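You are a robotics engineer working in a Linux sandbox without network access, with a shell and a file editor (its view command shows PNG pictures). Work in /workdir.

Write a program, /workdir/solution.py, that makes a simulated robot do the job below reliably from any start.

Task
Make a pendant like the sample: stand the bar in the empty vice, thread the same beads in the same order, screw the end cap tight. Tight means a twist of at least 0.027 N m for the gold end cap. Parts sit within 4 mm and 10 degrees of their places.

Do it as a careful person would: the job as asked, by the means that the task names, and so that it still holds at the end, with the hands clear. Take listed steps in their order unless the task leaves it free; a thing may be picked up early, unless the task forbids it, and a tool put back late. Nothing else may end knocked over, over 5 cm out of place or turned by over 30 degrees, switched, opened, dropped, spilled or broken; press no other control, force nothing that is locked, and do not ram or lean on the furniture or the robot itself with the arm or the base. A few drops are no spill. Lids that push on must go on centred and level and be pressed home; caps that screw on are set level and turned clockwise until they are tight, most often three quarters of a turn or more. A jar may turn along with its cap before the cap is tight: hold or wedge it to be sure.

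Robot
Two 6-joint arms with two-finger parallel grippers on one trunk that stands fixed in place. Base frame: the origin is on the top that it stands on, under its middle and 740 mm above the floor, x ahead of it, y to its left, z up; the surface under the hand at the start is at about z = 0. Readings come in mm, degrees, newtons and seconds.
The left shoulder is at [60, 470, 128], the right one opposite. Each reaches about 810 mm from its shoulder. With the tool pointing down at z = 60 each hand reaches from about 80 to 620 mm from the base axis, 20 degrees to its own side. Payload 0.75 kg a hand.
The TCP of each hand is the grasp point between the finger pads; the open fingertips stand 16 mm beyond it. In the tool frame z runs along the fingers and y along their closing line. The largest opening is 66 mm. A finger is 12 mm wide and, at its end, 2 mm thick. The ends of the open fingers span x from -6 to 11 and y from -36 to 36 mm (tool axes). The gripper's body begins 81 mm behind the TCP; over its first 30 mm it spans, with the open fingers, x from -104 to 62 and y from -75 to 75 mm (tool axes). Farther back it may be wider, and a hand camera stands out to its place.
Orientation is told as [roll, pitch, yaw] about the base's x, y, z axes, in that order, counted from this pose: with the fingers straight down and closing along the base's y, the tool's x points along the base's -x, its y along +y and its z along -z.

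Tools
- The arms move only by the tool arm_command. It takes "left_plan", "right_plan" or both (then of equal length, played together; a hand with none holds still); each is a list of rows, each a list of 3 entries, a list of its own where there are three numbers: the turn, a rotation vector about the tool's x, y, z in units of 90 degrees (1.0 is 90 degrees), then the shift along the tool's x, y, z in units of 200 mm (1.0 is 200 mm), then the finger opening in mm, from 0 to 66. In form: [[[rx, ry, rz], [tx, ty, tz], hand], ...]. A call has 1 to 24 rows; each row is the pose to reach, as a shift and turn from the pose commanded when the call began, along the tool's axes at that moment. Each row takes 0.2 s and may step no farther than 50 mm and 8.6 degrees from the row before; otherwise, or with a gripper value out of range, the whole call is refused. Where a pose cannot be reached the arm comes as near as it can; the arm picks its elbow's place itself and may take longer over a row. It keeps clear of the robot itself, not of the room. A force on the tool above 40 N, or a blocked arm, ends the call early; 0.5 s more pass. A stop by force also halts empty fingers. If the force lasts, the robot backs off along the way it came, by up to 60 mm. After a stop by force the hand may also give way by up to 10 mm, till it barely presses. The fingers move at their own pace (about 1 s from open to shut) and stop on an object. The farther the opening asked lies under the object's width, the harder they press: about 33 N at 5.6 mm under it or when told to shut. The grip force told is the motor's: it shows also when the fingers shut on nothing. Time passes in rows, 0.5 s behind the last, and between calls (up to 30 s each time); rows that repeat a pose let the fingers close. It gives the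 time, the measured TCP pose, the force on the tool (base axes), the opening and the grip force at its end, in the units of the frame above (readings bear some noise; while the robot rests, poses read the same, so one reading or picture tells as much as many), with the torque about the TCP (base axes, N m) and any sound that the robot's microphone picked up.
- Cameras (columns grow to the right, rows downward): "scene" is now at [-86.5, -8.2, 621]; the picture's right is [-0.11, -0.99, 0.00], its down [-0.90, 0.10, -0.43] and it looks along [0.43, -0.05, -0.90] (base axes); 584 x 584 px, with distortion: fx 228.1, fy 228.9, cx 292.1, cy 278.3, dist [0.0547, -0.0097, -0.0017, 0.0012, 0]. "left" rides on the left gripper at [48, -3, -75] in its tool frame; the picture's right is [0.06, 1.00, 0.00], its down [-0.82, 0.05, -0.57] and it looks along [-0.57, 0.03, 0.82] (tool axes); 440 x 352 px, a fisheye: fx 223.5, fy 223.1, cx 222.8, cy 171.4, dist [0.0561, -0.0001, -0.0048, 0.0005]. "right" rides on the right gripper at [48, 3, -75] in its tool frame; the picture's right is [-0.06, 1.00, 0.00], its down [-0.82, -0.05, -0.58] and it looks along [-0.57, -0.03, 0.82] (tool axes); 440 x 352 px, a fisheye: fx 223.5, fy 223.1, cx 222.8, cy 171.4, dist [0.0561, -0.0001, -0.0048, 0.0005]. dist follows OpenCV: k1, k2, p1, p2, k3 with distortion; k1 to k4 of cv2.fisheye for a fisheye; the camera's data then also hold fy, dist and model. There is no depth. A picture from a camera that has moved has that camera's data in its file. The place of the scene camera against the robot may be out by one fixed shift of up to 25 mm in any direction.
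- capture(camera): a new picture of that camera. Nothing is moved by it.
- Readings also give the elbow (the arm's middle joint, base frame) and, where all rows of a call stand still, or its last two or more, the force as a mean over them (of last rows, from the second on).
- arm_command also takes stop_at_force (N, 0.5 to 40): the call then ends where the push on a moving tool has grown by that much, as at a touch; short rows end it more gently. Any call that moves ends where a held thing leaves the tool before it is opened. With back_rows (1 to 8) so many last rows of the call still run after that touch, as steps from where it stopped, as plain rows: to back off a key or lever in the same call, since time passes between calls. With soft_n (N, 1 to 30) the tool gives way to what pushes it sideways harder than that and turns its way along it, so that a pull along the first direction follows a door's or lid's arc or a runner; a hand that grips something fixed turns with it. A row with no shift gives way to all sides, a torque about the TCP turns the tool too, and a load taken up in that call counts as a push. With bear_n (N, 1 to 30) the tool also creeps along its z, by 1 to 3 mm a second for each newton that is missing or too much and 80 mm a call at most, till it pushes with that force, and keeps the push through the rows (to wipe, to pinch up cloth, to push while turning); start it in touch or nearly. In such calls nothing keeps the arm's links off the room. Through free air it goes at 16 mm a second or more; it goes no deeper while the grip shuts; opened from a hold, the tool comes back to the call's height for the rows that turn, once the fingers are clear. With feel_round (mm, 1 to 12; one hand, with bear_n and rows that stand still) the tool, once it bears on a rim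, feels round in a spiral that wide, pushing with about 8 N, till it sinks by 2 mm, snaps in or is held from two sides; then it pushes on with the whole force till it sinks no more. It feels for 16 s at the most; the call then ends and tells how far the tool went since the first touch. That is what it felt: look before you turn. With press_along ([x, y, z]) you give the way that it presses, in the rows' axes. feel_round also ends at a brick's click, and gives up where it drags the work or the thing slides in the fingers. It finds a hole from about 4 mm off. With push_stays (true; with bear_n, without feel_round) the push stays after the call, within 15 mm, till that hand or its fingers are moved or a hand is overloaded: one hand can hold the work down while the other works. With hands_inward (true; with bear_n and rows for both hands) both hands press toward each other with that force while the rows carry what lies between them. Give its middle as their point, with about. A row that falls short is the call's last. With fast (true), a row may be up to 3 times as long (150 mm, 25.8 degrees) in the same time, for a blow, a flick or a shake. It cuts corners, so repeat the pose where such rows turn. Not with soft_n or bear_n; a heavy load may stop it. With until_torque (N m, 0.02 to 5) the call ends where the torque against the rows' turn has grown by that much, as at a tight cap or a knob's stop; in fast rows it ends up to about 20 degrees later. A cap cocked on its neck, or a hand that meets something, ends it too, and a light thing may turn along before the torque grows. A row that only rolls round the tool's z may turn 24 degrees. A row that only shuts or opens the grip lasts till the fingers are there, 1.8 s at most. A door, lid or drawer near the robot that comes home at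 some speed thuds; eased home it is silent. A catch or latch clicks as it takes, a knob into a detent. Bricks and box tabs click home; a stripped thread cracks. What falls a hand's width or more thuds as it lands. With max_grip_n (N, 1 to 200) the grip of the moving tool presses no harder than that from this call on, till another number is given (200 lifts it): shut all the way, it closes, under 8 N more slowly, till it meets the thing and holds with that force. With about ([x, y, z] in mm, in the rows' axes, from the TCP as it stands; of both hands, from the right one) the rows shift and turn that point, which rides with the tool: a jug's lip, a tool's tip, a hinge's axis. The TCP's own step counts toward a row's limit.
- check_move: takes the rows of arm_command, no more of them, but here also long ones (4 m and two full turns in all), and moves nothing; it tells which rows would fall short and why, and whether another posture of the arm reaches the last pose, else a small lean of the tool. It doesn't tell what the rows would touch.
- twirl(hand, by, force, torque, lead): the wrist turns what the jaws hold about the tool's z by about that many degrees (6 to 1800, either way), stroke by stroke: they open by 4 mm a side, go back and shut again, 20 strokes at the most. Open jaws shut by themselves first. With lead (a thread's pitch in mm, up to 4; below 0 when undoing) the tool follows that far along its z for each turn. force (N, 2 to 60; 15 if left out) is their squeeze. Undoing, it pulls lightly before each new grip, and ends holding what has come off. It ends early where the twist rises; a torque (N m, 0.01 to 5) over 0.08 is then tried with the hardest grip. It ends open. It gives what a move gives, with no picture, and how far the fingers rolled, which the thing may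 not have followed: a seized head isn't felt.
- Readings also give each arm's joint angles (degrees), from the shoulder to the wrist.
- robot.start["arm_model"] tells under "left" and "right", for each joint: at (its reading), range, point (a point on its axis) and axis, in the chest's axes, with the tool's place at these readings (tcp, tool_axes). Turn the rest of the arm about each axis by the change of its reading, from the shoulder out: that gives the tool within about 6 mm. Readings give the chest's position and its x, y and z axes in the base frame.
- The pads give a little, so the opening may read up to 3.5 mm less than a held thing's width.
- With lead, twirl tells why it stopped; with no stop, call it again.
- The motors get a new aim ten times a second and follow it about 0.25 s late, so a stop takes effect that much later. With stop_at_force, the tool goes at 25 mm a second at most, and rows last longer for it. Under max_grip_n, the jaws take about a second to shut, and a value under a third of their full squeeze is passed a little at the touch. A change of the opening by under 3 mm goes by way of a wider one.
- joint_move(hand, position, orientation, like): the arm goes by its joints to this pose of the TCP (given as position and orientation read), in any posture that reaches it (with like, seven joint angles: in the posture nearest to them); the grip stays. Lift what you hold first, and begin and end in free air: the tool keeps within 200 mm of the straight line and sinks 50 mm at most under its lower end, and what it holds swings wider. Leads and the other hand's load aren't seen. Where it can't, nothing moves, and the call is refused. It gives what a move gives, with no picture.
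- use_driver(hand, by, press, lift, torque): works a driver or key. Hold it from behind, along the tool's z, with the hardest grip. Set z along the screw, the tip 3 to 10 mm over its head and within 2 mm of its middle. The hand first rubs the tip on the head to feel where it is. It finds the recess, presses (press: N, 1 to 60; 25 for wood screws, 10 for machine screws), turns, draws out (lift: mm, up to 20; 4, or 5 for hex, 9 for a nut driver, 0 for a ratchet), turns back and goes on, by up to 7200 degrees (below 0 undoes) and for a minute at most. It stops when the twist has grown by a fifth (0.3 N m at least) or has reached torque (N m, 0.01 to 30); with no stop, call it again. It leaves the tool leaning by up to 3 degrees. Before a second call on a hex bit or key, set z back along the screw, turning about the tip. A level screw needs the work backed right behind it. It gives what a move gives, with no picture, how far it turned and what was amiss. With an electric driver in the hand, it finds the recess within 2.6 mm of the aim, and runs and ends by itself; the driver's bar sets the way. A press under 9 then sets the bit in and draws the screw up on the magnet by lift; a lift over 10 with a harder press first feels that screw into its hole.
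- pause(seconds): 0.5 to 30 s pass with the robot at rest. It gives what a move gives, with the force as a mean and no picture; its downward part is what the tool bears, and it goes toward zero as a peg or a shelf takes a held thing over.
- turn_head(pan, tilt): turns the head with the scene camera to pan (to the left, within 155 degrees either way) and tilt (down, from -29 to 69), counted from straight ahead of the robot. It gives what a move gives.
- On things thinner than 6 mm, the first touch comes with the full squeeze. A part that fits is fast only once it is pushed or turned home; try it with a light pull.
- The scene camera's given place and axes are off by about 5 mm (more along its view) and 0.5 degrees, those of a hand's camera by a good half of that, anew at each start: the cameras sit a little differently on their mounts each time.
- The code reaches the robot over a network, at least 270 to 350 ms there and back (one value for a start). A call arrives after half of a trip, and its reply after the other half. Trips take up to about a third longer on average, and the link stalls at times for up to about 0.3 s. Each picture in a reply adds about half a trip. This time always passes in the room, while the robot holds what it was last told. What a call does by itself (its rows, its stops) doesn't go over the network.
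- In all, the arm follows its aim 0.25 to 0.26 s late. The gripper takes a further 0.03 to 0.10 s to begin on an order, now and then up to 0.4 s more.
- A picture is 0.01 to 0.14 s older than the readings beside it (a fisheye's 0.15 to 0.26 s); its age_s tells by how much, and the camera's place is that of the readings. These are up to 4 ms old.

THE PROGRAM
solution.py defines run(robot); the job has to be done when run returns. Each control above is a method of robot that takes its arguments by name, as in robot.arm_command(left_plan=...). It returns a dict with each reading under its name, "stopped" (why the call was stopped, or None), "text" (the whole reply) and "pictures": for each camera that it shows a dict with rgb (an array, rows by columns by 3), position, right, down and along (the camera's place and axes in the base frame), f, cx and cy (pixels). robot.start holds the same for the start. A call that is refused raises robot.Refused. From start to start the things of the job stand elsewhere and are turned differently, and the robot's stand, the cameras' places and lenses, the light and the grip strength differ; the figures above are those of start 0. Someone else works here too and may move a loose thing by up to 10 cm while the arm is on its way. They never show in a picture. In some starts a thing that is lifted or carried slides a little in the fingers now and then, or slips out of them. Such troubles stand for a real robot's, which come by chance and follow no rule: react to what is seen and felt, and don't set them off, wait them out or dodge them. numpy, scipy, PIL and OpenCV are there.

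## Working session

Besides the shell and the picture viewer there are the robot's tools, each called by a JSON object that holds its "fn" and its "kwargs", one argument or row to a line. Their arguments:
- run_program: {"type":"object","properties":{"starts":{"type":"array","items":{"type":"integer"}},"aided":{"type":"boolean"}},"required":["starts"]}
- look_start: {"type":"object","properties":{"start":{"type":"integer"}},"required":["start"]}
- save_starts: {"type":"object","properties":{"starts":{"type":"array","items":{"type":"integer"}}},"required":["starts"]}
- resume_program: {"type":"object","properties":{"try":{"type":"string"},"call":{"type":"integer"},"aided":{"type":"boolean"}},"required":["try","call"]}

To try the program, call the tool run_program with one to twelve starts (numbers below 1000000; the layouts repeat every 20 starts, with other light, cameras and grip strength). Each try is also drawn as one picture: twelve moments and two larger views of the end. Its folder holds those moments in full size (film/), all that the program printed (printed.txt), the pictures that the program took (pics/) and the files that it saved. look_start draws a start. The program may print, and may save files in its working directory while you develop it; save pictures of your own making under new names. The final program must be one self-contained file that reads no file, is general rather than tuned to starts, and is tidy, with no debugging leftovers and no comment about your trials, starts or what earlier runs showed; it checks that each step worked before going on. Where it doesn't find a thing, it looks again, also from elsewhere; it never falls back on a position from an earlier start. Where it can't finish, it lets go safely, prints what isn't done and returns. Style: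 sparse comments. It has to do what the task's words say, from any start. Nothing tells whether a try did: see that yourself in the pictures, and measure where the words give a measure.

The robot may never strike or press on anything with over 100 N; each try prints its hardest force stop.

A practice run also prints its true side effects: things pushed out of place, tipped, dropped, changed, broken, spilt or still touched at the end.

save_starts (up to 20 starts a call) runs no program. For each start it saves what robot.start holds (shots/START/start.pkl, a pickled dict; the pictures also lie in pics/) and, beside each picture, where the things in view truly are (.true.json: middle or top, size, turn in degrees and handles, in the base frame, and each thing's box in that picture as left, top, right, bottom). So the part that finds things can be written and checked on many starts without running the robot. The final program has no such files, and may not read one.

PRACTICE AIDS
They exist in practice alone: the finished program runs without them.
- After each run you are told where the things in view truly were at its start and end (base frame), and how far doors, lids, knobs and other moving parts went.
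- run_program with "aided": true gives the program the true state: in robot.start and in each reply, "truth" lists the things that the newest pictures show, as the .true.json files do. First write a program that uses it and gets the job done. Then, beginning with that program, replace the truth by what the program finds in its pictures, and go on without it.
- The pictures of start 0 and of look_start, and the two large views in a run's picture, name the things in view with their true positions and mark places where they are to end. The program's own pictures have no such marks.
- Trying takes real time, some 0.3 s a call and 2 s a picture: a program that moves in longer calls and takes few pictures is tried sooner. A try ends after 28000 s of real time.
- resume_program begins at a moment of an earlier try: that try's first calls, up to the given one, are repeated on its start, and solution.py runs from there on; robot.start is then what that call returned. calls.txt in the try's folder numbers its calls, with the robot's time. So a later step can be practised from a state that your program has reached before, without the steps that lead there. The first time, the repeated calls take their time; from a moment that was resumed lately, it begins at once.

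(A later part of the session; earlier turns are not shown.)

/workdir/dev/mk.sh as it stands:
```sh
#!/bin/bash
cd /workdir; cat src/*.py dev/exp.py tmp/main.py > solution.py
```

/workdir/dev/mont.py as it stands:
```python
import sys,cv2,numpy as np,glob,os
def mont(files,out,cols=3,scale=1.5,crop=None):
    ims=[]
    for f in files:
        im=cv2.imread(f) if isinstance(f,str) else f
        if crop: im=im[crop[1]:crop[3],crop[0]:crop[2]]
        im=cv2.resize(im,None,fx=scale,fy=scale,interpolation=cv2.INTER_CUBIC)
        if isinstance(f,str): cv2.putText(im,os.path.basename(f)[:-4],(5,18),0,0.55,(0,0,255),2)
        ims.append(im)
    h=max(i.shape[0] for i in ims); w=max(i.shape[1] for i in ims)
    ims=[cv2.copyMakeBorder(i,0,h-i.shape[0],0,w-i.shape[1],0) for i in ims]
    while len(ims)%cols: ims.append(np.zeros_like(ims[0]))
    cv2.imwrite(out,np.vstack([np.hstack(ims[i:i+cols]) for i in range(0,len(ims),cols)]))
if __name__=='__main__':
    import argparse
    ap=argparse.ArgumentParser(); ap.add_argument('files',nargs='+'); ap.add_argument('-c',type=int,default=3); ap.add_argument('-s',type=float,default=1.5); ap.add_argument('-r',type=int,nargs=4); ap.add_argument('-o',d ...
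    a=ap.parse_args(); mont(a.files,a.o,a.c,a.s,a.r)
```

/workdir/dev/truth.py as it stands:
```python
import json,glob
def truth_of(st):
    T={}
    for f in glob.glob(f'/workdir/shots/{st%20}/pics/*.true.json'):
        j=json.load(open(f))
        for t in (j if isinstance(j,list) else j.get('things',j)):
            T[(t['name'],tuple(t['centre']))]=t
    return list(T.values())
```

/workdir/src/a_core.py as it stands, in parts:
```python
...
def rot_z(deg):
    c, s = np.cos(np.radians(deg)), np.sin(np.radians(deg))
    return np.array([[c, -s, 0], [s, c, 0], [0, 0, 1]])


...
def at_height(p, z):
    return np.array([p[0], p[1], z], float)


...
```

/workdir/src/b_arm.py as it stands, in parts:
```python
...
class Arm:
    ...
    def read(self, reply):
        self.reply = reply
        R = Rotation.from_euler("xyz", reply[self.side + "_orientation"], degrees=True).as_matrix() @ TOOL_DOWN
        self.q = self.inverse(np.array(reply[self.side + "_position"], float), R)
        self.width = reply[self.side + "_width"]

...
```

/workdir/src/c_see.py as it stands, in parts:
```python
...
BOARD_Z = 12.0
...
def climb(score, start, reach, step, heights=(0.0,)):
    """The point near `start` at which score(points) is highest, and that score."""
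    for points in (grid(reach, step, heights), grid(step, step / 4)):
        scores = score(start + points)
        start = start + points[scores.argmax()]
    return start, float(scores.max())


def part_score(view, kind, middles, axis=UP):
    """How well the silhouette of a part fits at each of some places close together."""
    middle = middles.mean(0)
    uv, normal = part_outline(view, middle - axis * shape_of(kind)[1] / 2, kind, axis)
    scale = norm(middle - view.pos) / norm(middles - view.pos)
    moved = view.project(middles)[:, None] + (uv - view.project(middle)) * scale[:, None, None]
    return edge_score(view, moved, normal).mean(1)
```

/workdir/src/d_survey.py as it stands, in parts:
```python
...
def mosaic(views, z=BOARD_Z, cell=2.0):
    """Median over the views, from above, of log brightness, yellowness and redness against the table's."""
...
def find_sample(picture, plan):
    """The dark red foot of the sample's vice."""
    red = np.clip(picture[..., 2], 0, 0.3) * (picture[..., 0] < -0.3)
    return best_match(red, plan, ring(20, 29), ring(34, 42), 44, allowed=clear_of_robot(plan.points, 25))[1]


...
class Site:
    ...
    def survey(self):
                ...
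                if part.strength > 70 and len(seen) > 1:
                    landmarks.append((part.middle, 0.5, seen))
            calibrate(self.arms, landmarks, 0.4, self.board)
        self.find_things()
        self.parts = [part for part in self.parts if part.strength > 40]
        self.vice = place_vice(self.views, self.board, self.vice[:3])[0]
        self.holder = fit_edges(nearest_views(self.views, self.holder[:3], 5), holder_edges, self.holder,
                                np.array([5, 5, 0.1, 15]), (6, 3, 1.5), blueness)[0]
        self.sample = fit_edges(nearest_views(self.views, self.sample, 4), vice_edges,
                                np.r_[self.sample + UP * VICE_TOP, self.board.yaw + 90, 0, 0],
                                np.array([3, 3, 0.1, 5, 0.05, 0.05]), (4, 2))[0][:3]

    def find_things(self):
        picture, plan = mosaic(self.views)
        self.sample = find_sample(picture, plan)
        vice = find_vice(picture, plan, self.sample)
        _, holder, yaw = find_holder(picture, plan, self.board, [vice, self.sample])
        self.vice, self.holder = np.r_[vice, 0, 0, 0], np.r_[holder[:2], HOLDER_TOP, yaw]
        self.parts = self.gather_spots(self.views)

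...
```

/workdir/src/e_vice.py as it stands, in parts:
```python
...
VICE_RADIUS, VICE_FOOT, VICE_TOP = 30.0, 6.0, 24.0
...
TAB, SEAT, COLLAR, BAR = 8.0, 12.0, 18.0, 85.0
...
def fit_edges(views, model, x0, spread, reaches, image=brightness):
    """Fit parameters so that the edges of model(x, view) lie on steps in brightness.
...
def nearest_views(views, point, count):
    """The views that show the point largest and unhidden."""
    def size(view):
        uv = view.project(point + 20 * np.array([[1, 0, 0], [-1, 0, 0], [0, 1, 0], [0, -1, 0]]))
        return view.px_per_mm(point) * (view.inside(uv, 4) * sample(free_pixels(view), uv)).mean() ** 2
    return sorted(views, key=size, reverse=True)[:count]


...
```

```bash
cd /workdir && python3 - <<'E'
s=open('/workdir/src/d_survey.py').read()
i=s.index("        self.sample = fit_edges(nearest_views"); k=s.index("    def find_things")
s=s[:i]+'''        cap = at_height(self.sample, BOARD_Z + VICE_TOP - SEAT + BAR)
        views = nearest_views(self.views, cap, 5)
        cap = climb(lambda middles: np.mean([part_score(view, "gold", middles) for view in views], 0), cap, 10, 0.7)[0]
        self.sample = at_height(cap, BOARD_Z + VICE_TOP)

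'''+s[k:]
open('/workdir/src/d_survey.py','w').write(s)
E
dev/mk.sh; cat > tmp/b.py <<'E'
exec(open('dev/off.py').read())
S=pickle.load(open('tmp/sites.pkl','rb'))
for st in range(20):
    site,T,off=S[st]
    smp=[t for t in T if t['name'].startswith('sample')][0]
    c0=find_sample(*mosaic(site.views))
    cap = at_height(c0, BOARD_Z + VICE_TOP - SEAT + BAR)
    views = nearest_views(site.views, cap, 5)
    cap,sc = climb(lambda middles: np.mean([part_score(view, "gold", middles) for view in views], 0), cap, 10, 0.7)
    print(st,(c0-off-smp['centre'])[:2],(cap-off-smp['centre'])[:2],round(sc,2),smp['size'],(cap-site.board.middle)@rot_z(site.board.yaw),(site.holder[:3]-site.board.middle)@rot_z(site.board.yaw))
E
python3 tmp/b.py
```

```text
0 [ 2.07 -1.33] [ 0.32 -0.11] 1.41 [60.0, 62.0, 103.0] [-135.28  -40.08   97.  ] [-75.68  39.79  14.  ]
1 [-1.76  1.68] [0.16 0.28] 1.03 [60.0, 62.0, 103.0] [135.35  39.39  97.  ] [ 75.35 -40.    14.  ]
2 [-6.54  0.07] [-4.44 -0.98] 1.81 [60.0, 62.0, 103.0] [134.81  40.52  97.  ] [ 74.97 -39.87  14.01]
3 [-0.58  0.05] [0.12 0.57] 1.24 [60.0, 62.0, 103.0] [135.7   39.85  97.  ] [ 75.01 -39.75  13.99]
4 [-7.54  1.18] [-6.49 -0.4 ] 0.38 [60.0, 62.0, 103.0] [134.83  40.1   97.  ] [ 74.78 -39.73  13.98]
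5 [-3.55 -0.82] [-1.97 -0.65] 0.79 [60.0, 62.0, 103.0] [135.23  40.19  97.  ] [ 75.41 -39.98  14.  ]
6 [-3.13 -0.41] [-1.38 -0.06] 1.67 [60.0, 62.0, 103.0] [135.44  40.14  97.  ] [ 75.37 -39.89  13.97]
7 [-0.11  1.75] [0.42 0.  ] 1.13 [60.0, 62.0, 103.0] [135.06  40.68  97.  ] [ 75.36 -39.78  14.01]
8 [-2.78  0.55] [-1.55 -0.33] 1.21 [60.0, 62.0, 103.0] [134.73  40.77  97.  ] [ 75.05 -39.85  14.01]
9 [-4.19  0.99] [-1.39  0.29] 1.16 [60.0, 62.0, 103.0] [135.53  40.06  97.  ] [ 75.   -39.93  13.99]
10 [0.66 1.12] [0.66 0.07] 1.28 [60.0, 62.0, 103.0] [135.14  40.4   97.  ] [ 75.08 -39.56  14.  ]
11 [-2.9  0.9] [-2.2 -0.5] 1.62 [60.0, 62.0, 103.0] [134.66  40.53  97.  ] [ 74.87 -40.02  13.99]
12 [-0.09 -0.52] [ 0.44 -0.87] 1.63 [60.0, 62.0, 103.0] [134.82  40.81  97.  ] [ 74.95 -39.72  13.99]
13 [ 3.58 -1.22] [ 0.61 -0.52] 1.48 [60.0, 62.0, 103.0] [-135.71  -40.22   97.  ] [-75.68  39.95  14.  ]
14 [-1.79  0.48] [-0.92 -0.4 ] 1.11 [60.0, 62.0, 103.0] [134.88  40.46  97.  ] [ 74.84 -39.91  14.01]
15 [ 1.87 -0.03] [ 0.99 -0.2 ] 1.24 [60.0, 62.0, 103.0] [-134.97  -40.17   97.  ] [-74.94  39.89  13.99]
16 [-3.1  -0.81] [-1.35  0.07] 1.13 [60.0, 62.0, 103.0] [135.14  40.5   97.  ] [ 74.74 -40.21  14.  ]
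17 [-2.77  1.22] [-1.02  1.05] 1.19 [60.0, 62.0, 103.0] [135.04  40.74  97.  ] [ 75.17 -39.91  13.99]
18 [-2.16 -0.01] [-0.94  0.17] 0.63 [60.0, 62.0, 103.0] [135.27  40.22  97.  ] [ 74.75 -39.73  13.98]
19 [-6.71  0.87] [-5.13 -0.88] 1.12 [60.0, 62.0, 103.0] [135.17  40.17  97.  ] [ 75.05 -39.91  14.  ]
```

{"fn": "run_program", "kwargs": {
  "starts": [8,5,12],
  "aided": true
}}

```text
start 8: the program crashed; ended at 254 s after 101 calls; force stops 0; side effects: none; picture: runs/019_start8/film.png
truly, at the start (base frame, mm): bead vice middle [215.0, -40.0, 24.0], turned 124.0 degrees; pendant bar middle [219.0, 33.0, 57.0], turned -180.0 degrees; silver spacer bead middle [297.0, -230.0, 4.0], turned 172.0 degrees; teal drum bead middle [207.0, 204.0, 6.0], turned 20.0 degrees; purple drum bead middle [301.0, -139.0, 6.0], turned 25.0 degrees; orange drum bead middle [294.0, -191.0, 6.0], turned -133.0 degrees; blue drum bead middle [46.0, -209.0, 6.0], turned 120.0 degrees; silver spacer bead middle [232.0, 81.0, 16.0], turned -39.0 degrees; gold end cap middle [367.0, 95.0, 6.0], turned 170.0 degrees; beading board middle [179.0, -40.0, 13.0], turned 90.0 degrees; sample pendant middle [140.0, 95.0, 64.0], turned 90.0 degrees; green drum bead middle [131.0, -156.0, 18.0], turned 90.0 degrees; pink drum bead middle [179.0, -200.0, 18.0], turned 90.0 degrees
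truly, at the end (base frame, mm): bead vice middle [166.0, -19.0, 24.0], turned 127.0 degrees; pendant bar middle [164.0, -19.0, 66.0], turned 127.0 degrees; silver spacer bead middle [297.0, -230.0, 4.0], turned 172.0 degrees; teal drum bead middle [207.0, 204.0, 6.0], turned 20.0 degrees; orange drum bead middle [294.0, -191.0, 6.0], turned -133.0 degrees; blue drum bead middle [46.0, -209.0, 6.0], turned 120.0 degrees; silver spacer bead middle [231.0, 81.0, 16.0], turned -38.0 degrees; gold end cap middle [367.0, 95.0, 6.0], turned 170.0 degrees; sample pendant middle [139.0, 95.0, 64.0], turned 90.0 degrees; beading board middle [178.0, -40.0, 13.0], turned 90.0 degrees; green drum bead middle [130.0, -156.0, 18.0], turned 90.0 degrees; pink drum bead middle [179.0, -200.0, 18.0], turned 90.0 degrees
parts [('silver', 206), ('purple', 174), ('pink', 171), ('gold', 157), ('teal', 149), ('green', 149), ('orange', 148), ('blue', 124), ('silver', 124)] vice [222.2  -39.16  35.17 124.37   0.     0.  ]
The sample, from the vice up: silver, teal, purple, orange, blue, silver
bar plan left 0 lean 0
  bar [-3.44  0.31 11.52] ['pendant bar [179 -43 133] y105 t0']
  bar [-3.11  0.11 -2.2 ] 
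  bar [-7.77  0.3  -9.38] 
  bar [ -8.13  -0.18 -13.4 ] 
examine 32 r silver [237.74  83.2   16.  ] True ['silver spacer  [ 304 -229    4] y172 t0', 'silver spacer  [238  82  16] y-38 t0']
Traceback (most recent call last):
  File "solution.py", line 1633, in run
    try: job.run()
         ~~~~~~~^^
  File "solution.py", line 1577, in run
    self.thread(kind)
    ~~~~~~~~~~~^^^^^^
  File "solution.py", line 1555, in thread
    load = self.fetch(kind)
  File "solution.py", line 1512, in fetch
    if not self.examine(arm, part, R):
           ~~~~~~~~~~~~^^^^^^^^^^^^^^
  File "solution.py", line 1615, in g
    r = f(self, *a, **k); hook(self, r, *a, **k); return r
                          ~~~~^^^^^^^^^^^^^^^^^^
  File "solution.py", line 1639, in _
    def _(j, r, arm, part, R): print("examine", len(LOG), arm.side[0], part.kind, part.middle, r, true(part.kind)); note("examine", kind=part.kind, middle=part.middle.copy())
                                                                                                                    ~~~~^^^^^^^^^^^^^^^^^^^^^^^^^^^^^^^^^^^^^^^^^^^^^^^^^^^^^^
TypeError: note() got multiple values for argument 'kind'

start 5: the program ran to its end; ended at 379 s after 178 calls; force stops 0; side effects: pendant bar is still touched; picture: runs/019_start5/film.png
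truly, at the start (base frame, mm): bead vice middle [170.0, -50.0, 24.0], turned 1.0 degrees; pendant bar middle [219.0, 83.0, 57.0], turned 180.0 degrees; silver spacer bead middle [15.0, -138.0, 4.0], turned -62.0 degrees; teal drum bead middle [139.0, 270.0, 6.0], turned -138.0 degrees; purple drum bead middle [363.0, -63.0, 6.0], turned 116.0 degrees; orange drum bead middle [344.0, 119.0, 6.0], turned 45.0 degrees; blue drum bead middle [244.0, 174.0, 18.0], turned 115.0 degrees; silver spacer bead middle [295.0, 17.0, 4.0], turned 38.0 degrees; gold end cap middle [169.0, -120.0, 18.0], turned 110.0 degrees; pink drum bead middle [179.0, -150.0, 18.0], turned 90.0 degrees; beading board middle [179.0, 10.0, 13.0], turned 90.0 degrees; sample pendant middle [140.0, 145.0, 64.0], turned 90.0 degrees; green drum bead middle [131.0, -106.0, 18.0], turned 90.0 degrees
truly, at the end (base frame, mm): bead vice middle [170.0, -52.0, 24.0], turned 1.0 degrees; pendant bar middle [176.0, -52.0, 90.0], turned -179.0 degrees; silver spacer bead middle [15.0, -138.0, 4.0], turned -62.0 degrees; teal drum bead middle [139.0, 270.0, 6.0], turned -138.0 degrees; purple drum bead middle [363.0, -63.0, 6.0], turned 116.0 degrees; orange drum bead middle [344.0, 119.0, 6.0], turned 45.0 degrees; blue drum bead middle [244.0, 173.0, 18.0], turned 115.0 degrees; gold end cap middle [169.0, -121.0, 18.0], turned 110.0 degrees; green drum bead middle [131.0, -107.0, 18.0], turned 90.0 degrees; beading board middle [179.0, 9.0, 13.0], turned 90.0 degrees; pink drum bead middle [179.0, -151.0, 18.0], turned 90.0 degrees; sample pendant middle [140.0, 145.0, 64.0], turned 90.0 degrees
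parts [('silver', 214), ('gold', 199), ('green', 174), ('purple', 174), ('orange', 174), ('pink', 163), ('blue', 124), ('teal', 99), ('silver', 74)] vice [169.25 -49.8   35.76   1.58   0.     0.  ]
The sample, from the vice up: silver, teal, purple, orange, blue, silver
bar plan left 0 lean 0
  bar [2.81 0.38 9.77] ['pendant bar [146 -65 131] y29 t1']
  bar [ 3.27 -0.56 -1.57] 
  bar [11.61 -0.68 -5.02] 
  bar [14.16 -0.78 -6.46] 
  bar [ 3.01 -0.41 12.18] ['pendant bar [170 -48  89] y-179 t9']
  bar [ 3.26 -0.38 -2.12] 
  bar [10.41 -0.72 -4.56] 
  bar [12.31 -1.47 -3.26] 
  bar [ 3.66  0.02 12.11] ['pendant bar [174 -49  90] y-179 t24']
  bar [ 3.34  0.28 -2.32] 
  bar [10.89 -0.31 -4.95] 
  bar [12.   -0.88 -3.04] 
  bar [ 2.99 -0.55 12.7 ] ['pendant bar [175 -48  90] y-180 t26']
  bar [ 3.31 -0.63 -2.1 ] 
  bar [ 9.63 -0.65 -4.47] 
  bar [11.14 -1.21 -2.61] 
  bar [ 2.89 -0.48 11.71] ['pendant bar [175 -49  91] y-179 t26']
  bar [ 3.53 -0.3  -1.68] 
  bar [10.79 -0.66 -4.66] 
  bar [12.25 -1.08 -3.29] 
  bar [ 3.04 -0.03 11.63] ['pendant bar [175 -49  90] y-179 t26']
  bar [ 3.2   0.24 -1.62] 
  bar [11.64  0.14 -5.36] 
  bar [13.31 -0.8  -3.53] 
  bar [ 3.09 -1.1  11.71] ['pendant bar [175 -49  90] y-179 t27']
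  bar [ 3.02 -1.97 -0.91] 
  bar [ 3.24 -3.34 -0.99] 
  bar [2.25 0.98 6.07] 
  bar [ 3.93 -0.47 -2.12] 
  bar [10.99 -0.67 -4.94] 
  bar [12.28 -1.15 -3.  ] 
  bar [ 2.58 -0.22 12.23] ['pendant bar [174 -49  84] y-177 t28']
  bar [ 3.86 -0.08 -1.96] 
  bar [11.26 -0.83 -5.03] 
  bar [12.77 -1.26 -3.13] 
  bar [ 2.11 -0.69 12.33] ['pendant bar [174 -50  90] y-178 t28']
  bar [ 3.1   0.45 -1.07] 
  bar [ 3.91  0.25 -1.19] 
  bar [3.73 0.64 9.96] ['pendant bar [174 -50  90] y-179 t28']
  bar [ 3.63 -2.36 -1.09] 
  bar [ 3.4  -4.02 -0.78] 
  bar [ 2.33 -0.06  6.36] 
  bar [ 2.68 -0.66 -1.23] 
  bar [10.36 -0.86 -4.84] 
  bar [11.92 -1.1  -3.05] 
Traceback (most recent call last):
  File "solution.py", line 1633, in run
    try: job.run()
         ~~~~~~~^^
  File "solution.py", line 1574, in run
    self.set_bar(self.take_bar())
    ~~~~~~~~~~~~^^^^^^^^^^^^^^^^^
  File "solution.py", line 1388, in set_bar
    raise Trouble("the bar does not go into the vice")
<run_path>.Trouble: the bar does not go into the vice

start 12: the program ran to its end; ended at 188 s after 77 calls; force stops 0; side effects: none; picture: runs/019_start12/film.png
truly, at the start (base frame, mm): bead vice middle [188.0, -17.0, 24.0], turned 137.0 degrees; pendant bar middle [269.0, 33.0, 57.0], turned 180.0 degrees; silver spacer bead middle [282.0, -305.0, 4.0], turned 19.0 degrees; teal drum bead middle [112.0, -241.0, 6.0], turned -76.0 degrees; purple drum bead middle [248.0, -105.0, 18.0], turned 10.0 degrees; orange drum bead middle [165.0, -125.0, 18.0], turned -170.0 degrees; blue drum bead middle [331.0, 19.0, 6.0], turned 54.0 degrees; silver spacer bead middle [166.0, -272.0, 4.0], turned -124.0 degrees; gold end cap middle [331.0, 217.0, 6.0], turned 95.0 degrees; sample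 pendant middle [190.0, 95.0, 64.0], turned 90.0 degrees; pink drum bead middle [229.0, -200.0, 18.0], turned 90.0 degrees; beading board middle [229.0, -40.0, 13.0], turned 90.0 degrees; green drum bead middle [181.0, -156.0, 18.0], turned 90.0 degrees
truly, at the end (base frame, mm): bead vice middle [187.0, -17.0, 24.0], turned 137.0 degrees; pendant bar middle [268.0, 35.0, 57.0], turned -180.0 degrees; silver spacer bead middle [282.0, -305.0, 4.0], turned 19.0 degrees; teal drum bead middle [112.0, -241.0, 6.0], turned -76.0 degrees; purple drum bead middle [247.0, -105.0, 18.0], turned 11.0 degrees; orange drum bead middle [164.0, -125.0, 18.0], turned -169.0 degrees; blue drum bead middle [331.0, 19.0, 6.0], turned 54.0 degrees; silver spacer bead middle [166.0, -272.0, 4.0], turned -124.0 degrees; sample pendant middle [189.0, 95.0, 64.0], turned 90.0 degrees; beading board middle [228.0, -40.0, 13.0], turned 90.0 degrees; green drum bead middle [180.0, -156.0, 18.0], turned 90.0 degrees; pink drum bead middle [229.0, -200.0, 18.0], turned 90.0 degrees
parts [('purple', 224), ('blue', 199), ('pink', 185), ('green', 174), ('orange', 168), ('teal', 124), ('silver', 113), ('gold', 103), ('silver', 97), ('silver', 44)] vice [187.43 -16.3   35.47 137.11   0.     0.  ]
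The sample, from the vice up: silver, teal, purple, orange, blue, silver
bar plan left 0 lean 0
  !! 59 arm_command stopped in row 2 (left hand): the held thing left the tool; the commanded pose is now the measured one [] take_bar
Traceback (most recent call last):
  File "solution.py", line 1633, in run
    try: job.run()
         ~~~~~~~^^
  File "solution.py", line 1574, in run
    self.set_bar(self.take_bar())
                 ~~~~~~~~~~~~~^^
  File "solution.py", line 1337, in take_bar
    raise Trouble("the bar is not in its holder")
<run_path>.Trouble: the bar is not in its holder
```

```bash
cd /workdir && wc -l src/*.py dev/*.py tmp/main.py && cat src/a_core.py src/b_arm.py
```

```text
  194 src/a_core.py
  227 src/b_arm.py
  170 src/c_see.py
  291 src/d_survey.py
  165 src/e_vice.py
   95 src/f_plan.py
  436 src/g_job.py
   33 dev/base0.py
   11 dev/cam.py
   57 dev/exp.py
   29 dev/kin.py
   17 dev/mont.py
   39 dev/off.py
   26 dev/plot.py
   16 dev/show.py
    8 dev/truth.py
   36 tmp/main.py
 1850 total
"""Make a bead pendant like the sample: bar into the vice, beads onto the bar, cap screwed tight.

Lengths are in mm and angles in degrees, in the robot's base frame unless said otherwise.
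"""
import cv2
import numpy as np
from scipy import ndimage
from scipy.optimize import least_squares
from scipy.spatial.transform import Rotation

UP = np.array([0.0, 0.0, 1.0])
TOOL_DOWN = np.diag([-1.0, 1.0, -1.0])


class Trouble(Exception):
    """A step that did not work and cannot be made good."""


# ---------------------------------------------------------------- geometry

def rot_y(deg):
    c, s = np.cos(np.radians(deg)), np.sin(np.radians(deg))
    return np.array([[c, 0, s], [0, 1, 0], [-s, 0, c]])


def rot_z(deg):
    c, s = np.cos(np.radians(deg)), np.sin(np.radians(deg))
    return np.array([[c, -s, 0], [s, c, 0], [0, 0, 1]])


def from_rotvec(deg):
    return cv2.Rodrigues(np.radians(np.asarray(deg, float)))[0]


def to_rotvec(R):
    return Rotation.from_matrix(R).as_rotvec(degrees=True)


def wrap(deg, period=360.0):
    return (deg + period / 2) % period - period / 2


def norm(v):
    return np.linalg.norm(v, axis=-1)


def unit(v):
    return v / np.maximum(norm(v), 1e-9)[..., None]


def heading(v):
    return np.degrees(np.arctan2(v[1], v[0]))


def flat_dir(deg):
    return rot_z(deg)[:, 0]


def at_height(p, z):
    return np.array([p[0], p[1], z], float)


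def tool_axes(yaw, lean=0.0):
    """Fingers down, the camera looking towards `yaw`; with `lean` the tips swing that way too."""
    return rot_z(yaw) @ rot_y(-lean) @ TOOL_DOWN


def yaw_of(R):
    return heading(R[:, 1]) - 90


# ---------------------------------------------------------------- pictures

class View:
    """A picture together with the place and axes of its camera."""

    def __init__(self, picture):
        self.rgb = np.asarray(picture["rgb"])
        self.focal = np.array([picture["f"], picture.get("fy", picture["f"])], float)
        self.middle = np.array([picture["cx"], picture["cy"]], float)
        self.dist = np.array(picture.get("dist", np.zeros(5)), float)
        self.fisheye = picture.get("model") == "fisheye"
        self.pos = np.array(picture["position"], float)
        u, _, vt = np.linalg.svd(np.array([picture["right"], picture["down"], picture["along"]]).T)
        self.R = u @ vt

    def pixel(self, local):
        k = self.dist
        if self.fisheye:
            r = np.maximum(np.hypot(local[..., 0], local[..., 1]), 1e-9)
            t = np.arctan2(r, local[..., 2])
            s = t * t
            xy = local[..., :2] * (t * (1 + s * (k[0] + s * (k[1] + s * (k[2] + s * k[3])))) / r)[..., None]
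        else:
            x, y = np.moveaxis(local[..., :2] / np.maximum(local[..., 2:], 1e-3), -1, 0)
            s = np.minimum(x * x + y * y, 4.0)
            g = 1 + s * (k[0] + s * (k[1] + s * k[4]))
            xy = np.stack([x * g + 2 * k[2] * x * y + k[3] * (s + 2 * x * x),
                           y * g + 2 * k[3] * x * y + k[2] * (s + 2 * y * y)], -1)
        return xy * self.focal + self.middle

    def project(self, points):
        return self.pixel((np.asarray(points, float) - self.pos) @ self.R)

    def ray(self, uv):
        uv = np.asarray(uv, float)
        guess = (uv - self.middle) / self.focal
        for _ in range(12):
            if self.fisheye:
                t = np.maximum(norm(guess), 1e-9)[..., None]
                local = np.concatenate([guess * np.sin(t) / t, np.cos(t)], -1)
            else:
                local = unit(np.concatenate([guess, np.ones_like(guess[..., :1])], -1))
            guess = guess + 0.85 * (uv - self.pixel(local)) / self.focal
        return local @ self.R.T

    def hit(self, uv, z):
        d = self.ray(uv)
        return self.pos + d * ((z - self.pos[2]) / np.minimum(d[..., 2], -1e-3))[..., None]

    def px_per_mm(self, point):
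        return self.focal[0] / norm(np.asarray(point) - self.pos)

    def inside(self, uv, margin=0):
        h, w = self.rgb.shape[:2]
        return ((uv[..., 0] >= margin) & (uv[..., 0] <= w - 1 - margin)
                & (uv[..., 1] >= margin) & (uv[..., 1] <= h - 1 - margin))


def sample(image, uv):
    """Bilinear values of a float32 image at any array of pixels."""
    flat = np.asarray(uv, np.float32).reshape(-1, 2)
    pad = np.zeros((-len(flat) % 1024, 2), np.float32)
    grid = np.concatenate([flat, pad]).reshape(-1, 1024, 2)
    out = cv2.remap(image, grid, None, cv2.INTER_LINEAR, borderMode=cv2.BORDER_REPLICATE)
    return out.reshape(-1, *image.shape[2:])[:len(flat)].reshape(uv.shape[:-1] + image.shape[2:])


def find_edges(image, uv, normal, reach, sign=0):
    """Offsets along the normals to the strongest steps in the image, and their strengths.

    With a sign, only steps that rise (1) or fall (-1) along the normal count.
    """
    t = np.arange(-reach - 1.5, reach + 1.51, 0.25)
    values = sample(image, uv[:, None] + t[None, :, None] * normal[:, None])
    step = values[:, 4:] - values[:, :-4]
    if step.ndim == 3:
        step = norm(step)
    else:
        sign = np.reshape(sign, (-1, 1))
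        step = np.where(sign, np.maximum(step * sign, 0), np.abs(step))
    t = t[2:-2]
    best = (step * (np.abs(t) <= reach) * (1 - 0.3 * np.abs(t) / reach)).argmax(1)
    peak = step[np.arange(len(uv)), best]
    weight = np.maximum(step - 0.6 * peak[:, None], 0) * (np.abs(t[None] - t[best][:, None]) < 1.8)
    return (weight * t).sum(1) / (weight.sum(1) + 1e-9), peak


def fit_outline(image, outline, x0, reaches, spread, sign=0, faint=0.0):
    """Fit parameters so that outline(x) -> (pixels, normals, valid) lies on edges of the image.

    Returns the parameters and the share of the valid points that met an edge.
    """
    x0 = np.array(x0, float)
    x, share = x0.copy(), 0.0
    for reach in reaches:
        uv, normal, valid = outline(x)
        offset, strength = find_edges(image, uv, normal, reach, sign)
        use = valid & (strength > faint)
        if use.sum() < len(x) + 3:
            return x, 0.0
        target = uv + normal * offset[:, None]

        def misfit(y):
            return np.r_[((outline(y)[0] - target) * normal).sum(1)[use], (y - x0) / spread * 0.3]

        fit = least_squares(misfit, x, loss="cauchy", f_scale=max(0.35, reach / 8), max_nfev=12)
        x = fit.x
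        share = (np.abs(fit.fun[:use.sum()]) < 0.6).sum() / valid.sum()
    return x, share


def outline_of(view, points, tangents, shift=0.0):
    """Pixels and unit normals (to the left of the tangents, seen from the camera) of 3D edge points."""
    uv = view.project(points + shift)
    d = unit(view.project(points + shift + 0.01 * unit(tangents)) - uv)
    return uv, np.stack([d[..., 1], -d[..., 0]], -1)


def along_edges(edges, count):
    """Points and tangents spread over straight edges, leaving out their ends."""
    t = np.linspace(0.12, 0.88, count)[:, None]
    points = np.concatenate([a + t * (b - a) for a, b in edges])
    return points, np.repeat([b - a for a, b in edges], count, axis=0)


# ---------------------------------------------------------------- arms

TIP_Z = 16.0
TIPS = np.array([0.0, 0.0, TIP_Z])
LEAST_BEND = 18.0
OPEN = 66.0
ROLL_LIMIT = 165.0
# Edges of a finger's end in the tool frame, y counted from the pad.
FINGER_EDGES = np.array([[[12.3, 11.3, -3.3], [8.6, 1.9, 15.9]],
                         [[8.6, -0.1, 15.9], [-1.1, -0.1, 15.9]],
                         [[-1.1, -0.1, 15.9], [-11.8, 3.0, -13.3]]])
FRICTION = np.array([0.24, 0.55, 0.5, 0.1, 0.12, 0.3])
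SAG = np.array([0.0, 1.15, 0.6, 0.2, 0.0, 0.0])


class Arm:
    """One arm: its kinematics, the errors of its readings, its moves and its camera.

    Poses handed in and out are true ones; the robot's own numbers are called read or aimed.
    """

    def __init__(self, robot, side):
        self.robot, self.side = robot, side
        model = robot.start["arm_model"][side]
        joint = np.array(model["point"], float)
        self.shoulder = joint[1] + robot.start["chest position"]
        self.upper, self.fore = norm(joint[3] - joint[1]), norm(joint[5] - joint[3])
        self.hand = norm(np.array(model["tcp"]) - joint[5])
        self.offsets = np.zeros(6)
        self.flex = np.zeros(6)
        self.white = np.ones(3)
        self.opening = OPEN
        self.read(robot.start)
        self.aim = self.forward(self.q)
        self.aim_known = False
        self.lag = np.zeros(6)
        first = View(robot.start["pictures"][side])
        p, R = self.forward(self.q)
        self.told_mount = self.cam_pos, self.cam_R = R.T @ (first.pos - p), R.T @ first.R

    # kinematics

    def forward(self, q):
        plane = rot_z(q[0])
        fore = plane @ rot_y(q[1] + q[2])
        R = fore @ rot_z(q[3]) @ rot_y(q[4]) @ rot_z(q[5])
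        wrist = self.shoulder + self.upper * (plane @ rot_y(q[1]))[:, 2] + self.fore * fore[:, 2]
        return wrist + self.hand * R[:, 2], R

    def inverse(self, p, R):
        d = p - self.hand * R[:, 2] - self.shoulder
        a, b, c = self.upper, self.fore, norm(d)
        bend = np.arccos(np.clip((c * c - a * a - b * b) / (2 * a * b), -1, 1))
        lift = np.arctan2(np.hypot(d[0], d[1]), d[2]) - np.arctan2(b * np.sin(bend), a + b * np.cos(bend))
        arm = [heading(d), np.degrees(lift), np.degrees(bend)]
        W = (rot_z(arm[0]) @ rot_y(arm[1] + arm[2])).T @ R
        wrist = [np.arctan2(W[1, 2], W[0, 2]), np.arccos(np.clip(W[2, 2], -1, 1)), np.arctan2(W[2, 1], -W[2, 0])]
        return np.r_[arm, np.degrees(wrist)]

    def loads(self, q):
        """How much the hand's weight bears on each joint, near 1 at most."""
        p, R = self.forward(q)
        plane = rot_z(q[0])
        mass = p - 120 * R[:, 2] - 20 * R[:, 0]
        wrist = p - self.hand * R[:, 2]
        elbow = self.shoulder + self.upper * (plane @ rot_y(q[1]))[:, 2]
        fore = plane @ rot_y(q[1] + q[2])
        joints = [(self.shoulder, plane[:, 1], 600), (elbow, plane[:, 1], 300),
                  (wrist, fore[:, 2], 100), (wrist, (fore @ rot_z(q[3]))[:, 1], 100)]
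        return np.array([0] + [(axis[1] * (mass - at)[0] - axis[0] * (mass - at)[1]) / arm
                               for at, axis, arm in joints] + [0])

    def true_pose(self, q):
        return self.forward(q + self.offsets + self.flex * self.loads(q))

    def joints_for(self, p, R):
        q = self.inverse(p, R) - self.offsets
        return q - self.flex * self.loads(q)

    def can_reach(self, p, R, bend=LEAST_BEND):
        q = self.joints_for(p, R)
        return bool(bend < q[2] < 158 and -80 < q[1] < 78 and abs(q[3]) < 100 and 12 < q[4] < 121
                    and abs(q[5]) < ROLL_LIMIT)

    def within_reach(self, p, R):
        """The pose itself or, where it lies too far out, the same fingertips with the hand leaning."""
        tips = p + R @ TIPS
        axis = unit(np.cross(tips - self.shoulder, UP))
        for lean in np.arange(0, 45, 0.5):
            turned = from_rotvec(axis * lean) @ R
            if self.joints_for(tips - turned @ TIPS, turned)[2] > LEAST_BEND:
                break
        return tips - turned @ TIPS, turned

    # readings

    def read(self, reply):
        self.reply = reply
        R = Rotation.from_euler("xyz", reply[self.side + "_orientation"], degrees=True).as_matrix() @ TOOL_DOWN
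        self.q = self.inverse(np.array(reply[self.side + "_position"], float), R)
        self.width = reply[self.side + "_width"]

    @property
    def pose(self):
        return self.true_pose(self.q)

    def point(self, local):
        p, R = self.pose
        return p + R @ local

    def look(self):
        return self.view_of(self.robot.capture(camera=self.side)["pictures"][self.side])

    def view_of(self, picture):
        view = View(picture)
        R = view.R @ self.told_mount[1].T
        self.q = self.inverse(view.pos - R @ self.told_mount[0], R)
        view.arm, view.q, view.width = self, self.q.copy(), self.width
        return self.place_view(view)

    def place_view(self, view):
        view.tool = p, R = self.true_pose(view.q)
        view.pos, view.R = p + R @ self.cam_pos, R @ self.cam_R
        return view

    def find_own_fingers(self, views):
        """Correct the camera's place on the hand by where the open fingertips show."""
        found = []
        for view in views:
            p, R = view.tool
            edges = []
            for side in (-1, 1):
                ends = (FINGER_EDGES + [0, view.width / 2, 0]) * [1, side, 1]
                edges += list(ends if side < 0 else ends[:, ::-1])
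            points, tangents = along_edges(edges, 10)

            def outline(x):
                uv, normal = outline_of(view, p + (points - x) @ R.T, tangents @ R.T)
                return uv, normal, np.ones(len(uv), bool)

            grey = cv2.GaussianBlur(view.rgb.astype(np.float32).mean(2), (0, 0), 0.6)
            shift, share = fit_outline(grey, outline, np.zeros(3), (24, 14, 8, 4, 3, 3), 8.0, sign=1)
            if share > 0.8:
                found.append(shift)
        if found:
            self.cam_pos = self.cam_pos + np.median(found, axis=0)
        return len(found)

    # moves

    def send(self, aims, opening=None, **options):
        """Play joint aims as rows. Returns the reply of the last call."""
        self.opening = self.opening if opening is None else float(opening)
        poses = [self.forward(q) for q in aims]
        for i in range(0, len(poses), 24):
            p0, R0 = self.aim
            rows = [[(to_rotvec(R0.T @ R) / 90).tolist(), (R0.T @ (p - p0) / 200).tolist(), self.opening]
                    for p, R in poses[i:i + 24]]
            reply = self.robot.arm_command(**{self.side + "_plan": rows}, **options)
            self.read(reply)
            self.aim = poses[i:i + 24][-1]
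            if reply["stopped"] or "out of reach" in reply["text"]:
                self.lose_aim()
                break
        return self.reply

    def lose_aim(self):
        self.lag = np.zeros(6)
        self.aim, self.aim_known = self.forward(self.q - self.sag(self.q)), False

    def regain_aim(self):
        """Rows are relative; a joint move is the only order that names an absolute pose."""
        p, R = self.forward(self.q - self.sag(self.q))
        angles = Rotation.from_matrix(R @ TOOL_DOWN).as_euler("xyz", degrees=True)
        self.read(self.robot.joint_move(hand=self.side, position=p.tolist(), orientation=angles.tolist(),
                                        like=self.reply[self.side + "_joint angles"]))
        self.aim, self.aim_known, self.lag = (p, R), True, np.zeros(6)

    def sag(self, q):
        return SAG * self.loads(q)

    def line(self, p, R, step, start=None):
        """True poses along a straight line; the roll takes the way that its joint allows."""
        p0, R0 = self.pose if start is None else start
        q0, q1 = self.inverse(p0, R0), self.inverse(p, R)
        turn = wrap(q1[0] - q0[0]) - (q1[5] - q0[5])
        rest = to_rotvec(R0.T @ rot_z(-turn) @ R)
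        if norm(rest) > 60:
            spin = to_rotvec(R @ R0.T)[2]
            turn += wrap(spin - turn)
            rest = to_rotvec(R0.T @ rot_z(-turn) @ R)
        n = int(max(1, np.ceil(norm(p - p0) / step), np.ceil((abs(turn) + norm(rest)) / 6.5)))
        return [(p0 + t * (p - p0), rot_z(t * turn) @ R0 @ from_rotvec(t * rest)) for t in np.arange(1, n + 1) / n]

    def follow(self, poses, opening=None, hold=1, **options):
        """Go through true poses, aiming each joint ahead by its friction and sag."""
        aims, last = [], self.q
        for pose in poses:
            q = self.joints_for(*self.within_reach(*pose))
            self.lag = np.clip(self.lag + 4 * (q - last), -FRICTION, FRICTION)
            aims.append(q + self.lag - self.sag(q))
            last = q
        return self.send(aims + aims[-1:] * hold, opening, **options)

    def move(self, p, R=None, opening=None, step=25.0, **options):
        return self.follow(self.line(np.asarray(p, float), self.pose[1] if R is None else R, step), opening, **options)

    def steer(self, point, local, tolerance=0.5):
        """Bring the tool's point `local` over `point` with the wrist, which has the least friction."""
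        for _ in range(4):
            error = (point - self.point(local))[:2]
            if norm(error) < tolerance:
                break
            nudged = [self.true_pose(self.q + np.eye(6)[j]) for j in (3, 4)]
            lever = np.array([(p + R @ local - self.point(local))[:2] for p, R in nudged]).T
            aim = self.inverse(*self.aim) - self.lag * [1, 1, 1, 0, 0, 0]
            self.lag[:3] = 0
            aim[3:5] += 0.7 * np.linalg.solve(lever, error)
            self.send([aim])

    def grip(self, opening, **options):
        """Move the fingers, the joints aimed where they stand so that they do not creep."""
        aim = self.inverse(*self.aim) - self.lag * [1, 1, 1, 0, 0, 0]
        self.lag[:3] = 0
        return self.send([aim, aim], opening, **options)
```

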